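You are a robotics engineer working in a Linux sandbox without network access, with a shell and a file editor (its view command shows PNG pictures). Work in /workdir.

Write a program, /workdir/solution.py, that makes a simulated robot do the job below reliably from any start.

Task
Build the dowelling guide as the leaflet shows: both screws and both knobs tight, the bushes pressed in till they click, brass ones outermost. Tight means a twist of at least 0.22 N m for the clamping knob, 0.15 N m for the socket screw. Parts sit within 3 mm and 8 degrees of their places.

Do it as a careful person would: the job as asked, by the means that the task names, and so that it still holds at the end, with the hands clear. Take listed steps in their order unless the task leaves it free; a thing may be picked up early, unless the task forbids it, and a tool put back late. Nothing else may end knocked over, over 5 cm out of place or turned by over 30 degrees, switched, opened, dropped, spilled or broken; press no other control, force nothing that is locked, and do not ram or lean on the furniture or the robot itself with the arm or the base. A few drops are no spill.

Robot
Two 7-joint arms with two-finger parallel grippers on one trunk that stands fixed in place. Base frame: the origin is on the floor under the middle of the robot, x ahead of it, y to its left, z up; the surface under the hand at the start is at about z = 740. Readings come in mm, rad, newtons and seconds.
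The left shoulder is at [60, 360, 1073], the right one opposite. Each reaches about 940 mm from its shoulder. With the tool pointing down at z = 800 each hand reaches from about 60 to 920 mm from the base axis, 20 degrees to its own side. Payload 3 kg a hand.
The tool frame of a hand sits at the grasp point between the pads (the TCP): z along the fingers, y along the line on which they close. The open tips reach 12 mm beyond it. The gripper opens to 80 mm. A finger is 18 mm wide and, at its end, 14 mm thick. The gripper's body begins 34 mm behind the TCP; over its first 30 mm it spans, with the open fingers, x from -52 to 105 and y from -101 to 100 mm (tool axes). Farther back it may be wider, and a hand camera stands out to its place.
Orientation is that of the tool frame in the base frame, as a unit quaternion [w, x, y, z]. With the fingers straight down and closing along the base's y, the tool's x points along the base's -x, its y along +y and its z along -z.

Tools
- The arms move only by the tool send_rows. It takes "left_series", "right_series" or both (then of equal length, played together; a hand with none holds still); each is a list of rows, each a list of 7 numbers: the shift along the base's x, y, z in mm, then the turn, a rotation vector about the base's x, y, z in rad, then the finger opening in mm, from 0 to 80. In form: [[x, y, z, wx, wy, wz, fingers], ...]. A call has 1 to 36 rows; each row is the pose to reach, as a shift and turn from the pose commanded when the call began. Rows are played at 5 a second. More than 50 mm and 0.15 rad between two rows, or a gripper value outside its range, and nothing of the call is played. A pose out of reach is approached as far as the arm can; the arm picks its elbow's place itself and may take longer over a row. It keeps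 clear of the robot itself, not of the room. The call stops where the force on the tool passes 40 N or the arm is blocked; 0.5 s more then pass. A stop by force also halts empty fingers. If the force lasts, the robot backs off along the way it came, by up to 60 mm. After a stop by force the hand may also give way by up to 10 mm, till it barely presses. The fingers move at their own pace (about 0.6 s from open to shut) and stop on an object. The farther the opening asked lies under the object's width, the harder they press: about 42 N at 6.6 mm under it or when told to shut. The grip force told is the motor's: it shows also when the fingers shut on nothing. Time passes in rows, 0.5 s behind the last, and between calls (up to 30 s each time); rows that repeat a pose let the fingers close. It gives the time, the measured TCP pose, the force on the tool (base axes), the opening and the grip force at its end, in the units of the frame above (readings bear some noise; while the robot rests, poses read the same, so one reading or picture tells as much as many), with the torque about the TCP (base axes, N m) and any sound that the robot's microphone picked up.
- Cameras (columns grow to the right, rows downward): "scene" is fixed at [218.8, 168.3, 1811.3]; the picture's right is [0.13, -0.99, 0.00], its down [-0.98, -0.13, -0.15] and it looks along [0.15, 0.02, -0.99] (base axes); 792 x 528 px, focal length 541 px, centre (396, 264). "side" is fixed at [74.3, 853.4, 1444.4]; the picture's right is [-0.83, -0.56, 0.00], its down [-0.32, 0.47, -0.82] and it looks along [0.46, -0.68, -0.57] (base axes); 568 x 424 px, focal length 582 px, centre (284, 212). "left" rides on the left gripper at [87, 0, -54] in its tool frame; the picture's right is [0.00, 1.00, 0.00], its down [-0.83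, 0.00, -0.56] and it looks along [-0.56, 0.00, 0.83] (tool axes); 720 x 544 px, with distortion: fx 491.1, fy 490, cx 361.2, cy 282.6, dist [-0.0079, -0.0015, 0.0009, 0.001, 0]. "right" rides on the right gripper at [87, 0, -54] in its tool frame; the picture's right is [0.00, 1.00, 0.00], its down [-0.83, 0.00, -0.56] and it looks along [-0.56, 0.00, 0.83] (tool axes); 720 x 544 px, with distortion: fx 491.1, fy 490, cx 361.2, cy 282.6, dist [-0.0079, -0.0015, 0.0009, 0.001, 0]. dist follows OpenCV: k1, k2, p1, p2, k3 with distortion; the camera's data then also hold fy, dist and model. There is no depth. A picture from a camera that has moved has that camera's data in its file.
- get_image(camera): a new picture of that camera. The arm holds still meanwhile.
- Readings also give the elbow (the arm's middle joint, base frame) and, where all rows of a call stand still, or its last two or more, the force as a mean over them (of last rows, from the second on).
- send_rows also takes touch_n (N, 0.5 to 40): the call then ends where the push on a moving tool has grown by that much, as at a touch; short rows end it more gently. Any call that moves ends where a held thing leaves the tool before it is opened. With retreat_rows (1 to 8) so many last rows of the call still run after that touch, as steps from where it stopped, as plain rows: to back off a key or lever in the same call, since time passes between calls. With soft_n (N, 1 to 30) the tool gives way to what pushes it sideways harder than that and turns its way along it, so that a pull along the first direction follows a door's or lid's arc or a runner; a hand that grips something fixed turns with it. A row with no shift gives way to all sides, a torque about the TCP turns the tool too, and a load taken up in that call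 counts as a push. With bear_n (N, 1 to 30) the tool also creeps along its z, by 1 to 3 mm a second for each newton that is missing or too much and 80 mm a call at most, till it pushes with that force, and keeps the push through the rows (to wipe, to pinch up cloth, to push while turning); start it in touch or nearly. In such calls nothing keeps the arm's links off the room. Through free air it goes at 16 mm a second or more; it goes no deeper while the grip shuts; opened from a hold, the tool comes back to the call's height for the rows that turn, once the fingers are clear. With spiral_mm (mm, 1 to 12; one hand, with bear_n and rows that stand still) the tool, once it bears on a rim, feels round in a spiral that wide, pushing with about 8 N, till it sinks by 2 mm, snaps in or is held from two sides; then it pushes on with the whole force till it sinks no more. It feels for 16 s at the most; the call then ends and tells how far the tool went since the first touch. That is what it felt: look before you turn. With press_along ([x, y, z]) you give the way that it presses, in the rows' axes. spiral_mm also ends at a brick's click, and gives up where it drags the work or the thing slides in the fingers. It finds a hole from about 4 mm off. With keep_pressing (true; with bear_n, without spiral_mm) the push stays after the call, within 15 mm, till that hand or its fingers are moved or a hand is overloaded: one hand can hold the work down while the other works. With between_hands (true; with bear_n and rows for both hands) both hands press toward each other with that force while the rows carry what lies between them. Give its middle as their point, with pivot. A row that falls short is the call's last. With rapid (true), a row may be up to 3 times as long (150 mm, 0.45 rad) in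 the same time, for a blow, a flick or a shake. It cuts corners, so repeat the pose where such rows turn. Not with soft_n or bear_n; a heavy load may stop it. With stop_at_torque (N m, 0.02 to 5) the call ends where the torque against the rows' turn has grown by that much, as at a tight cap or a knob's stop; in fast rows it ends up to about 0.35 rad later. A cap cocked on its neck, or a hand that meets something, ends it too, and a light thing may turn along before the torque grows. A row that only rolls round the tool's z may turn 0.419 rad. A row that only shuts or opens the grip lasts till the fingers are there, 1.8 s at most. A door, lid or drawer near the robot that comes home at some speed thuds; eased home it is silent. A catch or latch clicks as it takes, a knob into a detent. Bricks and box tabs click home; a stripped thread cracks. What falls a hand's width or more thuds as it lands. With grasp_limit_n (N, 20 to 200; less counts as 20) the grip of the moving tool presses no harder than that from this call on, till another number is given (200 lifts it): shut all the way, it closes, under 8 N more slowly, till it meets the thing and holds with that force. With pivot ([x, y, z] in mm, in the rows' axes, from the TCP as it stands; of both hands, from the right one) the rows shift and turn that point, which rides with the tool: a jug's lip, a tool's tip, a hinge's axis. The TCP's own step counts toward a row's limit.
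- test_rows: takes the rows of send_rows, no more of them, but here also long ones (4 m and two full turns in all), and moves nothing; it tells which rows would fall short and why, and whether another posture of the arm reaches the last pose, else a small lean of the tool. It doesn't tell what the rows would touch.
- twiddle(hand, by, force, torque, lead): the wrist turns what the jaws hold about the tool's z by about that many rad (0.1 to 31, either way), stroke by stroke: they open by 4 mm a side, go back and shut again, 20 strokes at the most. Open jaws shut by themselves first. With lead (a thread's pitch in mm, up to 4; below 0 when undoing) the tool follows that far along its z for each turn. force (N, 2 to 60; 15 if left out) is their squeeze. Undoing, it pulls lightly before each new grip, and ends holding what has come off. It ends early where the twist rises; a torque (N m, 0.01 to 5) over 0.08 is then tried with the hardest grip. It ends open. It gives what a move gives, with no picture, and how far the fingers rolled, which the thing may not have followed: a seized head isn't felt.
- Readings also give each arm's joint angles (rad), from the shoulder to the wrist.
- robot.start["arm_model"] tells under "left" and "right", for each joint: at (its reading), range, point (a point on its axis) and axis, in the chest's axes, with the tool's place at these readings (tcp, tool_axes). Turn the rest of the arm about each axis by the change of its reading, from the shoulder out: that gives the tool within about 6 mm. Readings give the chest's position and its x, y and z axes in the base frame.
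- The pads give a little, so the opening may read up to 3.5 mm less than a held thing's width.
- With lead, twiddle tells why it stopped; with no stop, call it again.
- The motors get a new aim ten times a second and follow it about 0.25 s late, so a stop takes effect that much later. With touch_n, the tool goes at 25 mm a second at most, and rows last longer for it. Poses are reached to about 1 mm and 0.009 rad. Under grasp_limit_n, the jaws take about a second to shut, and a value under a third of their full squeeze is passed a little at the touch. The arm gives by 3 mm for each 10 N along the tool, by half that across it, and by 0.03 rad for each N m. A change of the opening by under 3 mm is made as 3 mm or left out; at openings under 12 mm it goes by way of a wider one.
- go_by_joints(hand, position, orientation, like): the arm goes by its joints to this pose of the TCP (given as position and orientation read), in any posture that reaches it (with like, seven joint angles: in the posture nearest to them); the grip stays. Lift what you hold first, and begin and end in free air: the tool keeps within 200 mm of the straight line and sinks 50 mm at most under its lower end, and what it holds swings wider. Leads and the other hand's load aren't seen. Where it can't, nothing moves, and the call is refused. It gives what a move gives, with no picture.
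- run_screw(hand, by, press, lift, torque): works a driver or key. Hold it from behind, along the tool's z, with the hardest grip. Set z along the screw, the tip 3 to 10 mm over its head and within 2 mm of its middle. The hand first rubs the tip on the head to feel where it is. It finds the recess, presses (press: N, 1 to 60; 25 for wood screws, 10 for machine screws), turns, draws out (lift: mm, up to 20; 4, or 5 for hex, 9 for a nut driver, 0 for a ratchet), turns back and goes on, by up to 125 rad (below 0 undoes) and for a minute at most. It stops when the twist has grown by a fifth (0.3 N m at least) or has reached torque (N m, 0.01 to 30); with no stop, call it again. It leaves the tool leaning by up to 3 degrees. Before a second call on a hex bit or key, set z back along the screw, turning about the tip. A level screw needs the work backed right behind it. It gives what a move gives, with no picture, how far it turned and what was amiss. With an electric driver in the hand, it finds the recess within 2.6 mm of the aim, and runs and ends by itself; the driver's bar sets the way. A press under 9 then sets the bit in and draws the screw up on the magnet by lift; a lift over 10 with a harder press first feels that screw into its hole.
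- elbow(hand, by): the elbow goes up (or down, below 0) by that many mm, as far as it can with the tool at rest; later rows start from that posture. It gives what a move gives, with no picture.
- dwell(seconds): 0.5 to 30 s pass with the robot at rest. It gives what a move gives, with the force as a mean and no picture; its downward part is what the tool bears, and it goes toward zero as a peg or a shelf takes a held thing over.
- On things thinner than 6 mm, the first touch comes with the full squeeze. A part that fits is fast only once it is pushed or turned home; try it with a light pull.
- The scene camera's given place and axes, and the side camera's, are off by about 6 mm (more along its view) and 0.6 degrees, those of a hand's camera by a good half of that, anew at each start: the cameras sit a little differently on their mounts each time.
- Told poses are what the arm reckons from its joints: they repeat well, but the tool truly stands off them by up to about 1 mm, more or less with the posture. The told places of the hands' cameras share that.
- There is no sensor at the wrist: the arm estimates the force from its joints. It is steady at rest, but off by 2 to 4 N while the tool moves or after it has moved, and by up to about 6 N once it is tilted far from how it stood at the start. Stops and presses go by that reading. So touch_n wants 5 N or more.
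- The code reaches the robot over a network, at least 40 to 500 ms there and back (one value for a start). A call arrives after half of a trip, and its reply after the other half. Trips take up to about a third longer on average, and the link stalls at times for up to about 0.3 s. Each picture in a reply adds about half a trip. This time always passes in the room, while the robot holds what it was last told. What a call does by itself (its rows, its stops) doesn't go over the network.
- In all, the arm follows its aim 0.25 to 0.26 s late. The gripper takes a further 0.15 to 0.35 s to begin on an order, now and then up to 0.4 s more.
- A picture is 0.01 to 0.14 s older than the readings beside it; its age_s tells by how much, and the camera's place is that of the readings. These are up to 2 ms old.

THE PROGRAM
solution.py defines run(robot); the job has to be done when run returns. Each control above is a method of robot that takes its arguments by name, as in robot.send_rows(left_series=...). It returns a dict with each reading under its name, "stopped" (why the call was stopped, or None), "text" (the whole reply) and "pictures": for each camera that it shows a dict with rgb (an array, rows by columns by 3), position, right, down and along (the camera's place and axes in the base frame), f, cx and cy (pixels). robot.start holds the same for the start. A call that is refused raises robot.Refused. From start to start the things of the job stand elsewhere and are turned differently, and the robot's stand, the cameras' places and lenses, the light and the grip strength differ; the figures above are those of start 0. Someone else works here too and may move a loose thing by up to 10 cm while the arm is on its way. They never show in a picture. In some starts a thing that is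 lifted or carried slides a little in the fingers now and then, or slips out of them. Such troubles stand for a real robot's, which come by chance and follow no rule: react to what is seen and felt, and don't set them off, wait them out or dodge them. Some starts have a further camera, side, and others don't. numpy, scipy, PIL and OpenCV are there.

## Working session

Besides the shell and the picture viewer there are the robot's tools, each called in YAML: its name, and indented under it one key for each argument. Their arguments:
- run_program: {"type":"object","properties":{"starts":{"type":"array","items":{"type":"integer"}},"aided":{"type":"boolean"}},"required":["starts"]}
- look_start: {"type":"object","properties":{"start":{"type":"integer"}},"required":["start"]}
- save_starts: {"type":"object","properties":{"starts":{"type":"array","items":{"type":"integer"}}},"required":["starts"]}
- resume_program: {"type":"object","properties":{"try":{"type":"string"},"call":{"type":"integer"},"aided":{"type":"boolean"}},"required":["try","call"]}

Start 0 reads:
t: 0.0
left_position: [513.6, 428.0, 1074.0]
left_orientation: [0.0, 0.0, 1.0, 0.0]
left_force: [0.0, 0.0, 0.0]
left_torque: [0.0, 0.0, 0.0]
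left_grip_width: 80.0
left_finger_force: 0.1
left_joint angles: [-0.171, -0.267, 0.021, 2.356, 0.007, 1.052, -0.154]
left_elbow: [56.0, 358.1, 1400.0]
right_position: [485.0, -11.5, 1066.9]
right_orientation: [0.0, 0.0, 1.0, 0.0]
right_force: [0.0, 0.0, 0.0]
right_torque: [0.0, 0.0, 0.0]
right_grip_width: 80.0
right_finger_force: 0.1
right_joint angles: [0.604, 0.01, 0.084, 2.066, -0.002, 1.065, 0.688]
right_elbow: [127.1, -306.0, 1387.9]
chest position: [-0.1, 0.1, 1072.9]
chest axes: [[1.0, 0.0, 0.0], [0.0, 1.0, 0.0], [0.0, 0.0, 1.0]]
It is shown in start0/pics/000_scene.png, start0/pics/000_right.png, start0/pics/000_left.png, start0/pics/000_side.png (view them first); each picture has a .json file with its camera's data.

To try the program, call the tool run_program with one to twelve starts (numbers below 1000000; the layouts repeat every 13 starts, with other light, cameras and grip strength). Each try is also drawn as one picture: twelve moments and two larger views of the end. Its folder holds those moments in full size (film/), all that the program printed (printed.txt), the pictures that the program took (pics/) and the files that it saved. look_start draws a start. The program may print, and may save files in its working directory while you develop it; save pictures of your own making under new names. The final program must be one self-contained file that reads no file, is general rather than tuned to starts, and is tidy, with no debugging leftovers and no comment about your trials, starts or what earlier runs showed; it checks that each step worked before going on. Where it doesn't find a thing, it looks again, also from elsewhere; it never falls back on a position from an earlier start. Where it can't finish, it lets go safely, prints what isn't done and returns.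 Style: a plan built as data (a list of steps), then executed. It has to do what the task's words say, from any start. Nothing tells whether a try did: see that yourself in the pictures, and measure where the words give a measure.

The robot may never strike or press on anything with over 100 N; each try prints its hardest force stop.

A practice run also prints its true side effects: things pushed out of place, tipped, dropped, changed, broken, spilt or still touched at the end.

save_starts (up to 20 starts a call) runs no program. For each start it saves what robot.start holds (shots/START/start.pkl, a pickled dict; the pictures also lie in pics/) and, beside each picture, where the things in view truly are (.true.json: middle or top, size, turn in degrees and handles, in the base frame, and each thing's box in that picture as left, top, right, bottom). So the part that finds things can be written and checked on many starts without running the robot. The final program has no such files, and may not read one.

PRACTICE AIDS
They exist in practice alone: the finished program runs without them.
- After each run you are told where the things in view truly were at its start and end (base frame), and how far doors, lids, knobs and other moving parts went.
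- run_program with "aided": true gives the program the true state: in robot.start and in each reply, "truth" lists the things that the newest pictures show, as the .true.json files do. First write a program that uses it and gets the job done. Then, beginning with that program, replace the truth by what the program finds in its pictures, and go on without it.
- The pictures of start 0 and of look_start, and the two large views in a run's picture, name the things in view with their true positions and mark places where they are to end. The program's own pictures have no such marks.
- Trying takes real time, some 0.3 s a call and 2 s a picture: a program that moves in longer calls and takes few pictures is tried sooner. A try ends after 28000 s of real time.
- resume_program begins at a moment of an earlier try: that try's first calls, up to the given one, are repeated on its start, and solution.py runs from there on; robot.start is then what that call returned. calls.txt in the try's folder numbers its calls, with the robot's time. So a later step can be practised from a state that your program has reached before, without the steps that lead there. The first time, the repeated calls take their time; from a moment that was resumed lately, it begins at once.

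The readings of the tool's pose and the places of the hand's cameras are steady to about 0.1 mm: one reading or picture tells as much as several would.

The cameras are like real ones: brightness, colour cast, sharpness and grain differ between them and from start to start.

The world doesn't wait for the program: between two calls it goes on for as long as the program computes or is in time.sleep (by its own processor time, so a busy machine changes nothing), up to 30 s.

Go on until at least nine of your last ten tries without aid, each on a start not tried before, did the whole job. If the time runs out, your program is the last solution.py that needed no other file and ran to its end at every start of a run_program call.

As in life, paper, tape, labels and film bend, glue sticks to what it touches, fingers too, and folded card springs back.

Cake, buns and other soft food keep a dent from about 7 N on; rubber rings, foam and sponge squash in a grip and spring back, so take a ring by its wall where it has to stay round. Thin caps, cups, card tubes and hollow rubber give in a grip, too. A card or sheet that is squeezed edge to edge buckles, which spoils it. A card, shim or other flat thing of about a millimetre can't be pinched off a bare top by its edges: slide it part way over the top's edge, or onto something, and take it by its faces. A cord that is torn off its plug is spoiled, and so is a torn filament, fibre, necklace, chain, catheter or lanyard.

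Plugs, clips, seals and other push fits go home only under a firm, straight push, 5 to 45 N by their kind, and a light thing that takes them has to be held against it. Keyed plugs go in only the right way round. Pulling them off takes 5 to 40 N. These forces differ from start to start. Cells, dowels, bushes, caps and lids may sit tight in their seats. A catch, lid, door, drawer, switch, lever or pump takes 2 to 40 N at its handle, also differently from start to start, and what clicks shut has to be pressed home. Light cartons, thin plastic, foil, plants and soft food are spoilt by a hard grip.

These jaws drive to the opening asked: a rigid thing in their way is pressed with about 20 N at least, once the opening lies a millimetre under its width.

```bash
cd /workdir; ls -laR . | head -60; nproc; free -g; python3 -c "import cv2, scipy, numpy; print(cv2.__version__, scipy.__version__, numpy.__version__)"; python3 --version
```

```text
.:
total 16
drwxr-xr-x  4 agent agent 4096 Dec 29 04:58 .
drwxr-xr-x 22 root  root  4096 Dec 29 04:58 ..
drwxr-xr-x  2 agent agent 4096 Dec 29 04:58 pics
drwxr-xr-x  3 agent agent 4096 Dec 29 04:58 start0

./pics:
total 8
drwxr-xr-x 2 agent agent 4096 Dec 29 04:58 .
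drwxr-xr-x 4 agent agent 4096 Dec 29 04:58 ..

./start0:
total 12
drwxr-xr-x 3 agent agent 4096 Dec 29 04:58 .
drwxr-xr-x 4 agent agent 4096 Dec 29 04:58 ..
drwxr-xr-x 2 agent agent 4096 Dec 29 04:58 pics

./start0/pics:
total 2096
drwxr-xr-x 2 agent agent   4096 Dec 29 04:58 .
drwxr-xr-x 3 agent agent   4096 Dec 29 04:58 ..
-rw-r--r-- 1 agent agent    270 Jan  1  1970 000_left.json
-rw-r--r-- 1 agent agent 523481 Jan  1  1970 000_left.png
-rw-r--r-- 1 agent agent    270 Jan  1  1970 000_right.json
-rw-r--r-- 1 agent agent 467788 Jan  1  1970 000_right.png
-rw-r--r-- 1 agent agent    196 Jan  1  1970 000_scene.json
-rw-r--r-- 1 agent agent 681433 Jan  1  1970 000_scene.png
-rw-r--r-- 1 agent agent    195 Jan  1  1970 000_side.json
-rw-r--r-- 1 agent agent 439586 Jan  1  1970 000_side.png
2
               total        used        free      shared  buff/cache   available
Mem:               3           0           3           0           0           3
Swap:              0           0           0
4.12.0 1.16.1 2.3.5
Python 3.13.15
```

View /workdir/start0/pics/000_scene.png

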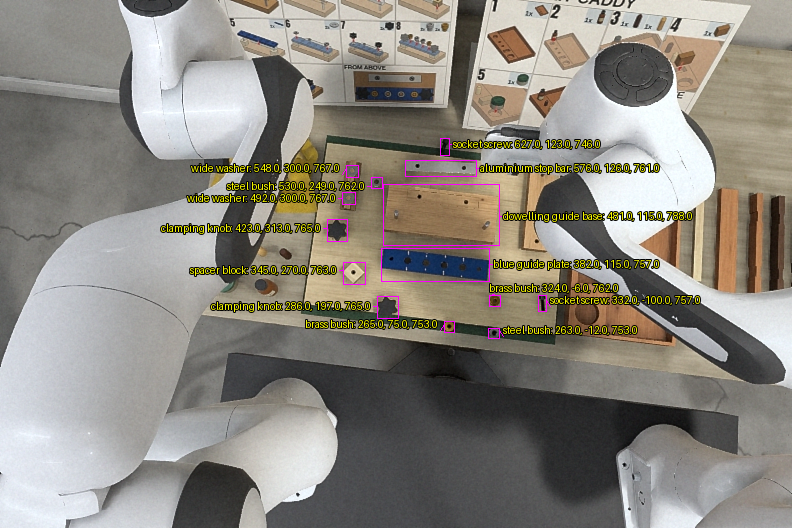

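View /workdir/start0/pics/000_right.png

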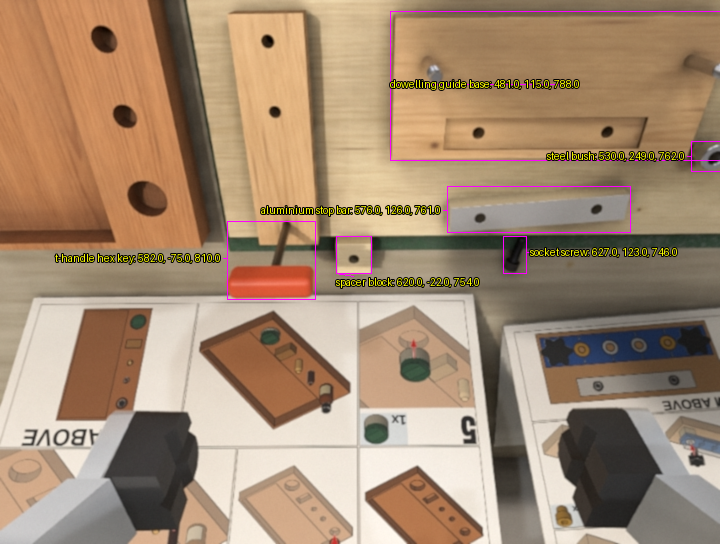

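View /workdir/start0/pics/000_left.png

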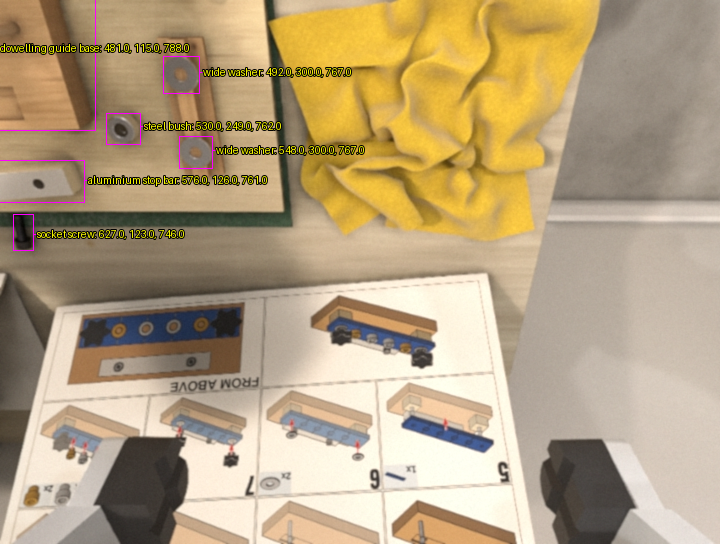

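View /workdir/start0/pics/000_side.png

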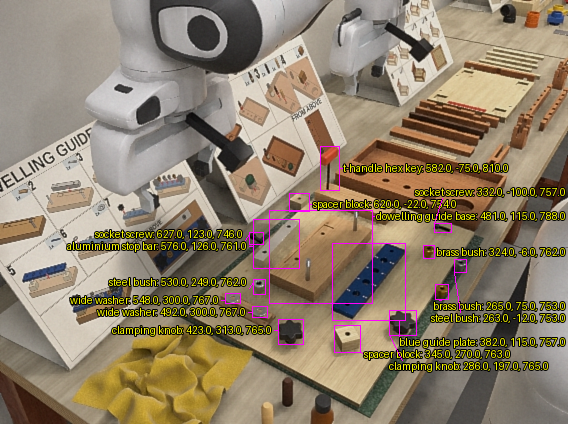

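save_starts:
  starts: [0,1,2,3,4,5,6,7,8,9,10,11,12]

```text
shots/0: start.pkl, pics/000_scene.true.json, pics/000_right.true.json, pics/000_left.true.json, pics/000_side.true.json
shots/1: start.pkl, pics/000_scene.true.json, pics/000_right.true.json, pics/000_left.true.json, pics/000_side.true.json
shots/2: start.pkl, pics/000_scene.true.json, pics/000_right.true.json, pics/000_left.true.json, pics/000_side.true.json
shots/3: start.pkl, pics/000_scene.true.json, pics/000_right.true.json, pics/000_left.true.json, pics/000_side.true.json
shots/4: start.pkl, pics/000_scene.true.json, pics/000_right.true.json, pics/000_left.true.json, pics/000_side.true.json
shots/5: start.pkl, pics/000_scene.true.json, pics/000_right.true.json, pics/000_left.true.json, pics/000_side.true.json
shots/6: start.pkl, pics/000_scene.true.json, pics/000_right.true.json, pics/000_left.true.json, pics/000_side.true.json
shots/7: start.pkl, pics/000_scene.true.json, pics/000_right.true.json, pics/000_left.true.json, pics/000_side.true.json
shots/8: start.pkl, pics/000_scene.true.json, pics/000_right.true.json, pics/000_left.true.json, pics/000_side.true.json
shots/9: start.pkl, pics/000_scene.true.json, pics/000_right.true.json, pics/000_left.true.json, pics/000_side.true.json
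shots/10: start.pkl, 
shots/11: start.pkl, pics/000_scene.true.json, pics/000_right.true.json, pics/000_left.true.json, pics/000_side.true.json
shots/12: start.pkl, pics/000_scene.true.json, pics/000_right.true.json, pics/000_left.true.json, pics/000_side.true.json
```

```bash
cd /workdir; cat start0/pics/*.json; ls -R shots | head -40
```

```text
{"position": [426.4, 428.4, 1127.3], "right": [-0.0016, 1.0, 0.0006], "down": [0.8269, 0.001, 0.5624], "along": [0.5624, 0.0014, -0.8269], "f": 491.1, "cx": 361.2, "cy": 282.6, "fy": 490.0, "dist": [-0.0079, -0.0015, 0.0009, 0.001, 0], "model": "radial", "age_s": 0.024}{"position": [398.9, -12.5, 1120.0], "right": [-0.0011, 1.0, -0.0001], "down": [0.827, 0.0009, 0.5621], "along": [0.5621, 0.0006, -0.827], "f": 491.1, "cx": 361.2, "cy": 282.6, "fy": 490.0, "dist": [-0.0079, -0.0015, 0.0009, 0.001, 0], "model": "radial", "age_s": 0.043}{"position": [218.8, 168.3, 1811.3], "right": [0.1281, -0.9918, 0.0], "down": [-0.9804, -0.1266, -0.1507], "along": [0.1494, 0.0193, -0.9886], "f": 541.2, "cx": 396.0, "cy": 264.0, "age_s": 0.055}{"position": [74.3, 853.4, 1444.4], "right": [-0.8318, -0.555, 0.0], "down": [-0.3157, 0.4731, -0.8225], "along": [0.4565, -0.6842, -0.5688], "f": 582.5, "cx": 284.0, "cy": 212.0, "age_s": 0.086}shots:
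0
1
10
11
12
2
3
4
5
6
7
8
9

shots/0:
pics
start.pkl

shots/0/pics:
000_left.json
000_left.png
000_left.true.json
000_right.json
000_right.png
000_right.true.json
000_scene.json
000_scene.png
000_scene.true.json
000_side.json
000_side.png
000_side.true.json

shots/1:
pics
start.pkl

shots/1/pics:
000_left.json
000_left.png
```

```bash
cd /workdir; ls -la shots/10 shots/10/pics; python3 -c "
import pickle,pprint
d=pickle.load(open('shots/0/start.pkl','rb'))
for k,v in d.items():
    if k=='pictures':
        for c,p in v.items(): print(c,{a:(b if a!='rgb' else b.shape) for a,b in p.items()})
    else: print(k, ':', v)
"; cat shots/0/pics/000_scene.true.json; echo; cat shots/0/pics/000_right.true.json
```

```text
shots/10:
total 4244
drwxr-xr-x  3 agent agent    4096 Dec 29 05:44 .
drwxr-xr-x 15 agent agent    4096 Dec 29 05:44 ..
drwxr-xr-x  2 agent agent    4096 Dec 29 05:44 pics
-rw-r--r--  1 agent agent 4332356 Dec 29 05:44 start.pkl

shots/10/pics:
total 1920
drwxr-xr-x 2 agent agent   4096 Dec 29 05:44 .
drwxr-xr-x 3 agent agent   4096 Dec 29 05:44 ..
-rw-r--r-- 1 agent agent    272 Jan  1  1970 000_left.json
-rw-r--r-- 1 agent agent 464054 Jan  1  1970 000_left.png
-rw-r--r-- 1 agent agent    272 Jan  1  1970 000_right.json
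-rw-r--r-- 1 agent agent 468366 Jan  1  1970 000_right.png
-rw-r--r-- 1 agent agent    195 Jan  1  1970 000_scene.json
-rw-r--r-- 1 agent agent 567694 Jan  1  1970 000_scene.png
-rw-r--r-- 1 agent agent    193 Jan  1  1970 000_side.json
-rw-r--r-- 1 agent agent 430272 Jan  1  1970 000_side.png
stopped : None
text : t: 0.0
left_position: [513.6, 428.0, 1074.0]
left_orientation: [0.0, 0.0, 1.0, 0.0]
left_force: [0.0, 0.0, 0.0]
left_torque: [0.0, 0.0, 0.0]
left_grip_width: 80.0
left_finger_force: 0.1
left_joint angles: [-0.171, -0.267, 0.021, 2.356, 0.007, 1.052, -0.154]
left_elbow: [56.0, 358.1, 1400.0]
right_position: [485.0, -11.5, 1066.9]
right_orientation: [0.0, 0.0, 1.0, 0.0]
right_force: [0.0, 0.0, 0.0]
right_torque: [0.0, 0.0, 0.0]
right_grip_width: 80.0
right_finger_force: 0.1
right_joint angles: [0.604, 0.01, 0.084, 2.066, -0.002, 1.065, 0.688]
right_elbow: [127.1, -306.0, 1387.9]
chest position: [-0.1, 0.1, 1072.9]
chest axes: [[1.0, 0.0, 0.0], [0.0, 1.0, 0.0], [0.0, 0.0, 1.0]]
t : 0.0
left_position : [513.6, 428.0, 1074.0]
left_orientation : [0.0, 0.0, 1.0, 0.0]
left_force : [0.0, 0.0, 0.0]
left_torque : [0.0, 0.0, 0.0]
left_grip_width : 80.0
left_finger_force : 0.1
left_joint angles : [-0.171, -0.267, 0.021, 2.356, 0.007, 1.052, -0.154]
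left_elbow : [56.0, 358.1, 1400.0]
right_position : [485.0, -11.5, 1066.9]
right_orientation : [0.0, 0.0, 1.0, 0.0]
right_force : [0.0, 0.0, 0.0]
right_torque : [0.0, 0.0, 0.0]
right_grip_width : 80.0
right_finger_force : 0.1
right_joint angles : [0.604, 0.01, 0.084, 2.066, -0.002, 1.065, 0.688]
right_elbow : [127.1, -306.0, 1387.9]
chest position : [-0.1, 0.1, 1072.9]
chest axes : [[1.0, 0.0, 0.0], [0.0, 1.0, 0.0], [0.0, 0.0, 1.0]]
scene {'position': array([ 218.8,  168.3, 1811.3]), 'right': array([ 0.1281, -0.9918,  0.    ]), 'down': array([-0.9804, -0.1266, -0.1507]), 'along': array([ 0.1494,  0.0193, -0.9886]), 'f': 541.2, 'cx': 396.0, 'cy': 264.0, 'age_s': 0.055, 'rgb': (528, 792, 3)}
right {'position': array([ 398.9,  -12.5, 1120. ]), 'right': array([-1.1e-03,  1.0e+00, -1.0e-04]), 'down': array([0.827 , 0.0009, 0.5621]), 'along': array([ 5.621e-01,  6.000e-04, -8.270e-01]), 'f': 491.1, 'cx': 361.2, 'cy': 282.6, 'fy': 490.0, 'dist': array([-0.0079, -0.0015,  0.0009,  0.001 ,  0.    ]), 'model': 'radial', 'age_s': 0.043, 'rgb': (544, 720, 3)}
left {'position': array([ 426.4,  428.4, 1127.3]), 'right': array([-1.6e-03,  1.0e+00,  6.0e-04]), 'down': array([0.8269, 0.001 , 0.5624]), 'along': array([ 0.5624,  0.0014, -0.8269]), 'f': 491.1, 'cx': 361.2, 'cy': 282.6, 'fy': 490.0, 'dist': array([-0.0079, -0.0015,  0.0009,  0.001 ,  0.    ]), 'model': 'radial', 'age_s': 0.024, 'rgb': (544, 720, 3)}
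side {'position': array([  74.3,  853.4, 1444.4]), 'right': array([-0.8318, -0.555 ,  0.    ]), 'down': array([-0.3157,  0.4731, -0.8225]), 'along': array([ 0.4565, -0.6842, -0.5688]), 'f': 582.5, 'cx': 284.0, 'cy': 212.0, 'age_s': 0.086, 'rgb': (424, 568, 3)}
arm_model : {'left': {'at': [-0.17104, -0.26721, 0.02129, 2.35654, 0.00611, 1.05208, -0.15324], 'range': [[-2.86234, 2.86234], [-1.72788, 1.72788], [-2.86234, 2.86234], [0.10472, 3.03687], [-2.86234, 2.86234], [-0.57596, 3.12414], [-3.64774, 2.07694]], 'point': [[60.0, 360.0, 0.0], [60.0, 360.0, 0.0], [-22.2, 345.8, 304.8], [56.5, 357.6, 326.6], [426.6, 414.4, 207.9], [426.6, 414.4, 207.9], [513.5, 427.9, 100.9]], 'axis': [[0.0, 0.0, -1.0], [-0.1702, 0.9854, 0.0], [0.2601, 0.0449, -0.9645], [-0.15, 0.9887, 0.0056], [-0.8582, -0.133, 0.4957], [-0.153, 0.9882, 0.0003], [0.0001, -0.0003, 1.0]], 'slides': [False, False, False, False, False, False, False], 'tcp': [513.5, 428.0, 0.9], 'tool_axes': [[-1.0, -0.0003, 0.0001], [-0.0003, 1.0, 0.0003], [-0.0001, 0.0003, -1.0]]}, 'right': {'at': [0.60336, 0.01082, 0.08343, 2.06699, -0.00122, 1.0643, 0.68766], 'range': [[-2.86234, 2.86234], [-1.72788, 1.72788], [-2.86234, 2.86234], [0.10472, 3.03687], [-2.86234, 2.86234], [-0.57596, 3.12414], [-3.64774, 2.07694]], 'point': [[60.0, -360.0, 0.0], [60.0, -360.0, 0.0], [62.8, -358.1, 316.0], [126.6, -305.8, 315.1], [417.1, -67.4, 200.8], [417.1, -67.4, 200.8], [485.1, -11.6, 93.8]], 'axis': [[0.0, 0.0, 1.0], [-0.5674, 0.8234, 0.0], [0.0088, 0.0061, 0.9999], [-0.6341, 0.7732, 0.0009], [0.6758, 0.5547, -0.4854], [-0.6346, 0.7729, -0.0002], [-0.0002, -0.0004, -1.0]], 'slides': [False, False, False, False, False, False, False], 'tcp': [485.1, -11.6, -6.2], 'tool_axes': [[-1.0, 0.0002, 0.0002], [0.0002, 1.0, -0.0004], [-0.0002, -0.0004,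 -1.0]]}}
{"time_s": 0.0, "things": [{"name": "dowelling guide base", "centre": [481.0, 115.0, 788.0], "size": [216.0, 92.0, 72.0], "yaw": -90.0, "tilt": 0, "foot_top_z": [752.0, 824.0], "box": [383, 184, 499, 245]}, {"name": "aluminium stop bar", "centre": [576.0, 126.0, 761.0], "size": [140.0, 22.0, 18.0], "yaw": -86.0, "tilt": 0, "foot_top_z": [752.0, 770.0], "box": [405, 160, 476, 176]}, {"name": "blue guide plate", "centre": [382.0, 115.0, 757.0], "size": [208.0, 40.0, 10.0], "yaw": -90.0, "tilt": 0, "foot_top_z": [752.0, 762.0], "box": [381, 248, 489, 281]}, {"name": "spacer block", "centre": [345.0, 270.0, 763.0], "size": [30.0, 30.0, 22.0], "yaw": -128.0, "tilt": 0, "foot_top_z": [752.0, 774.0], "box": [343, 262, 365, 284]}, {"name": "wide washer", "centre": [492.0, 300.0, 767.0], "size": [24.0, 24.0, 2.0], "yaw": -90.0, "tilt": 0, "foot_top_z": [766.0, 768.0], "box": [342, 192, 355, 204]}, {"name": "spacer block", "centre": [620.0, -22.0, 754.0], "size": [30.0, 30.0, 22.0], "yaw": 90.0, "tilt": 0, "foot_top_z": [743.0, 765.0]}, {"name": "wide washer", "centre": [548.0, 300.0, 767.0], "size": [24.0, 24.0, 2.0], "yaw": -90.0, "tilt": 0, "foot_top_z": [766.0, 768.0], "box": [346, 165, 358, 177]}, {"name": "clamping knob", "centre": [423.0, 313.0, 765.0], "size": [42.0, 37.0, 26.0], "yaw": 9.0, "tilt": 0, "foot_top_z": [752.0, 778.0], "box": [327, 219, 347, 241]}, {"name": "socket screw", "centre": [627.0, 123.0, 746.0], "size": [13.0, 13.0, 32.0], "yaw": 168.0, "tilt": 89, "foot_top_z": [740.0, 753.0], "box": [440, 138, 449, 155]}, {"name": "clamping knob", "centre": [286.0, 197.0, 765.0], "size": [42.0, 37.0, 26.0], "yaw": -164.0, "tilt": 0, "foot_top_z": [752.0, 778.0], "box": [377, 296, 398, 318]}, {"name": "socket screw", "centre": [332.0, -100.0, 757.0], "size":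 [13.0, 13.0, 32.0], "yaw": -105.0, "tilt": 82, "foot_top_z": [747.0, 767.0], "box": [538, 295, 546, 311]}, {"name": "brass bush", "centre": [265.0, 75.0, 753.0], "size": [20.0, 20.0, 20.0], "yaw": -3.0, "tilt": 0, "foot_top_z": [743.0, 762.0], "box": [444, 321, 454, 332]}, {"name": "steel bush", "centre": [263.0, -12.0, 753.0], "size": [20.0, 20.0, 20.0], "yaw": 12.0, "tilt": 0, "foot_top_z": [743.0, 762.0], "box": [488, 328, 499, 338]}, {"name": "steel bush", "centre": [530.0, 249.0, 762.0], "size": [20.0, 20.0, 20.0], "yaw": 71.0, "tilt": 0, "foot_top_z": [752.0, 771.0], "box": [371, 177, 382, 188]}, {"name": "brass bush", "centre": [324.0, -6.0, 762.0], "size": [20.0, 20.0, 20.0], "yaw": -56.0, "tilt": 0, "foot_top_z": [752.0, 771.0], "box": [489, 295, 500, 306]}, {"name": "t-handle hex key", "centre": [582.0, -75.0, 810.0], "size": [56.0, 16.0, 112.0], "yaw": -90.0, "tilt": 0, "foot_top_z": [754.0, 866.0]}]}
{"time_s": 0.0, "things": [{"name": "dowelling guide base", "centre": [481.0, 115.0, 788.0], "size": [216.0, 92.0, 72.0], "yaw": -90.0, "tilt": 0, "foot_top_z": [752.0, 824.0], "box": [390, 11, 739, 160]}, {"name": "aluminium stop bar", "centre": [576.0, 126.0, 761.0], "size": [140.0, 22.0, 18.0], "yaw": -86.0, "tilt": 0, "foot_top_z": [752.0, 770.0], "box": [447, 186, 630, 232]}, {"name": "blue guide plate", "centre": [382.0, 115.0, 757.0], "size": [208.0, 40.0, 10.0], "yaw": -90.0, "tilt": 0, "foot_top_z": [752.0, 762.0]}, {"name": "spacer block", "centre": [345.0, 270.0, 763.0], "size": [30.0, 30.0, 22.0], "yaw": -128.0, "tilt": 0, "foot_top_z": [752.0, 774.0]}, {"name": "wide washer", "centre": [492.0, 300.0, 767.0], "size": [24.0, 24.0, 2.0], "yaw": -90.0, "tilt": 0, "foot_top_z": [766.0, 768.0]}, {"name": "spacer block", "centre": [620.0, -22.0, 754.0], "size":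 [30.0, 30.0, 22.0], "yaw": 90.0, "tilt": 0, "foot_top_z": [743.0, 765.0], "box": [336, 236, 371, 273]}, {"name": "wide washer", "centre": [548.0, 300.0, 767.0], "size": [24.0, 24.0, 2.0], "yaw": -90.0, "tilt": 0, "foot_top_z": [766.0, 768.0]}, {"name": "clamping knob", "centre": [423.0, 313.0, 765.0], "size": [42.0, 37.0, 26.0], "yaw": 9.0, "tilt": 0, "foot_top_z": [752.0, 778.0]}, {"name": "socket screw", "centre": [627.0, 123.0, 746.0], "size": [13.0, 13.0, 32.0], "yaw": 168.0, "tilt": 89, "foot_top_z": [740.0, 753.0], "box": [503, 236, 526, 273]}, {"name": "clamping knob", "centre": [286.0, 197.0, 765.0], "size": [42.0, 37.0, 26.0], "yaw": -164.0, "tilt": 0, "foot_top_z": [752.0, 778.0]}, {"name": "socket screw", "centre": [332.0, -100.0, 757.0], "size": [13.0, 13.0, 32.0], "yaw": -105.0, "tilt": 82, "foot_top_z": [747.0, 767.0]}, {"name": "brass bush", "centre": [265.0, 75.0, 753.0], "size": [20.0, 20.0, 20.0], "yaw": -3.0, "tilt": 0, "foot_top_z": [743.0, 762.0]}, {"name": "steel bush", "centre": [263.0, -12.0, 753.0], "size": [20.0, 20.0, 20.0], "yaw": 12.0, "tilt": 0, "foot_top_z": [743.0, 762.0]}, {"name": "steel bush", "centre": [530.0, 249.0, 762.0], "size": [20.0, 20.0, 20.0], "yaw": 71.0, "tilt": 0, "foot_top_z": [752.0, 771.0], "box": [691, 141, 730, 171]}, {"name": "brass bush", "centre": [324.0, -6.0, 762.0], "size": [20.0, 20.0, 20.0], "yaw": -56.0, "tilt": 0, "foot_top_z": [752.0, 771.0]}, {"name": "t-handle hex key", "centre": [582.0, -75.0, 810.0], "size": [56.0, 16.0, 112.0], "yaw": -90.0, "tilt": 0, "foot_top_z": [754.0, 866.0], "box": [227, 221, 315, 299]}]}
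```

look_start:
  start: 10

```text
t: 0.0
left_position: [567.3, 368.2, 1100.5]
left_orientation: [0.0, -0.002, 1.0, -0.001]
left_force: [0.0, 0.0, 0.0]
left_torque: [0.0, 0.0, 0.0]
left_grip_width: 80.0
left_finger_force: 0.1
left_joint angles: [0.012, -0.141, -0.026, 2.155, -0.003, 1.127, -0.01]
left_elbow: [97.1, 361.9, 1396.9]
right_position: [615.9, -167.7, 1079.2]
right_orientation: [-0.001, 0.0, 1.0, 0.0]
right_force: [0.0, 0.0, 0.0]
right_torque: [0.0, 0.0, 0.0]
right_grip_width: 80.0
right_finger_force: 0.0
right_joint angles: [0.243, 0.117, 0.094, 1.901, -0.01, 1.127, 0.34]
right_elbow: [173.0, -324.1, 1376.8]
chest position: [-0.0, 0.1, 1073.1]
chest axes: [[1.0, 0.0004, 0.0], [-0.0004, 1.0, 0.0], [0.0, 0.0, 1.0]]
pictures: runs/002_start10/pics/000_scene.png, runs/002_start10/pics/000_right.png, runs/002_start10/pics/000_left.png, runs/002_start10/pics/000_side.png
```

```bash
cd /workdir; mkdir -p scratch; cat > scratch/mont.py <<'E'
import sys, cv2, numpy as np
def mont(files, out, cols=2, scale=1.0):
    ims=[cv2.imread(f) for f in files]
    ims=[cv2.resize(i,None,fx=scale,fy=scale,interpolation=cv2.INTER_AREA if scale<1 else cv2.INTER_CUBIC) for i in ims]
    h=max(i.shape[0] for i in ims); w=max(i.shape[1] for i in ims)
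    rows=(len(ims)+cols-1)//cols
    M=np.zeros((rows*h,cols*w,3),np.uint8)
    for k,i in enumerate(ims):
        r,c=divmod(k,cols); M[r*h:r*h+i.shape[0],c*w:c*w+i.shape[1]]=i
        cv2.putText(M,files[k][-34:],(c*w+4,r*h+14),0,0.45,(0,255,255),1)
    cv2.imwrite(out,M)
if __name__=='__main__':
    mont(sys.argv[4:],sys.argv[1],int(sys.argv[2]),float(sys.argv[3]))
E
python3 scratch/mont.py scratch/m1.png 2 1 shots/{1,2,3,4,5,6}/pics/000_scene.png
python3 scratch/mont.py scratch/m2.png 2 1 shots/{7,8,9,10,11,12}/pics/000_scene.png
```

```text
(no output)
```

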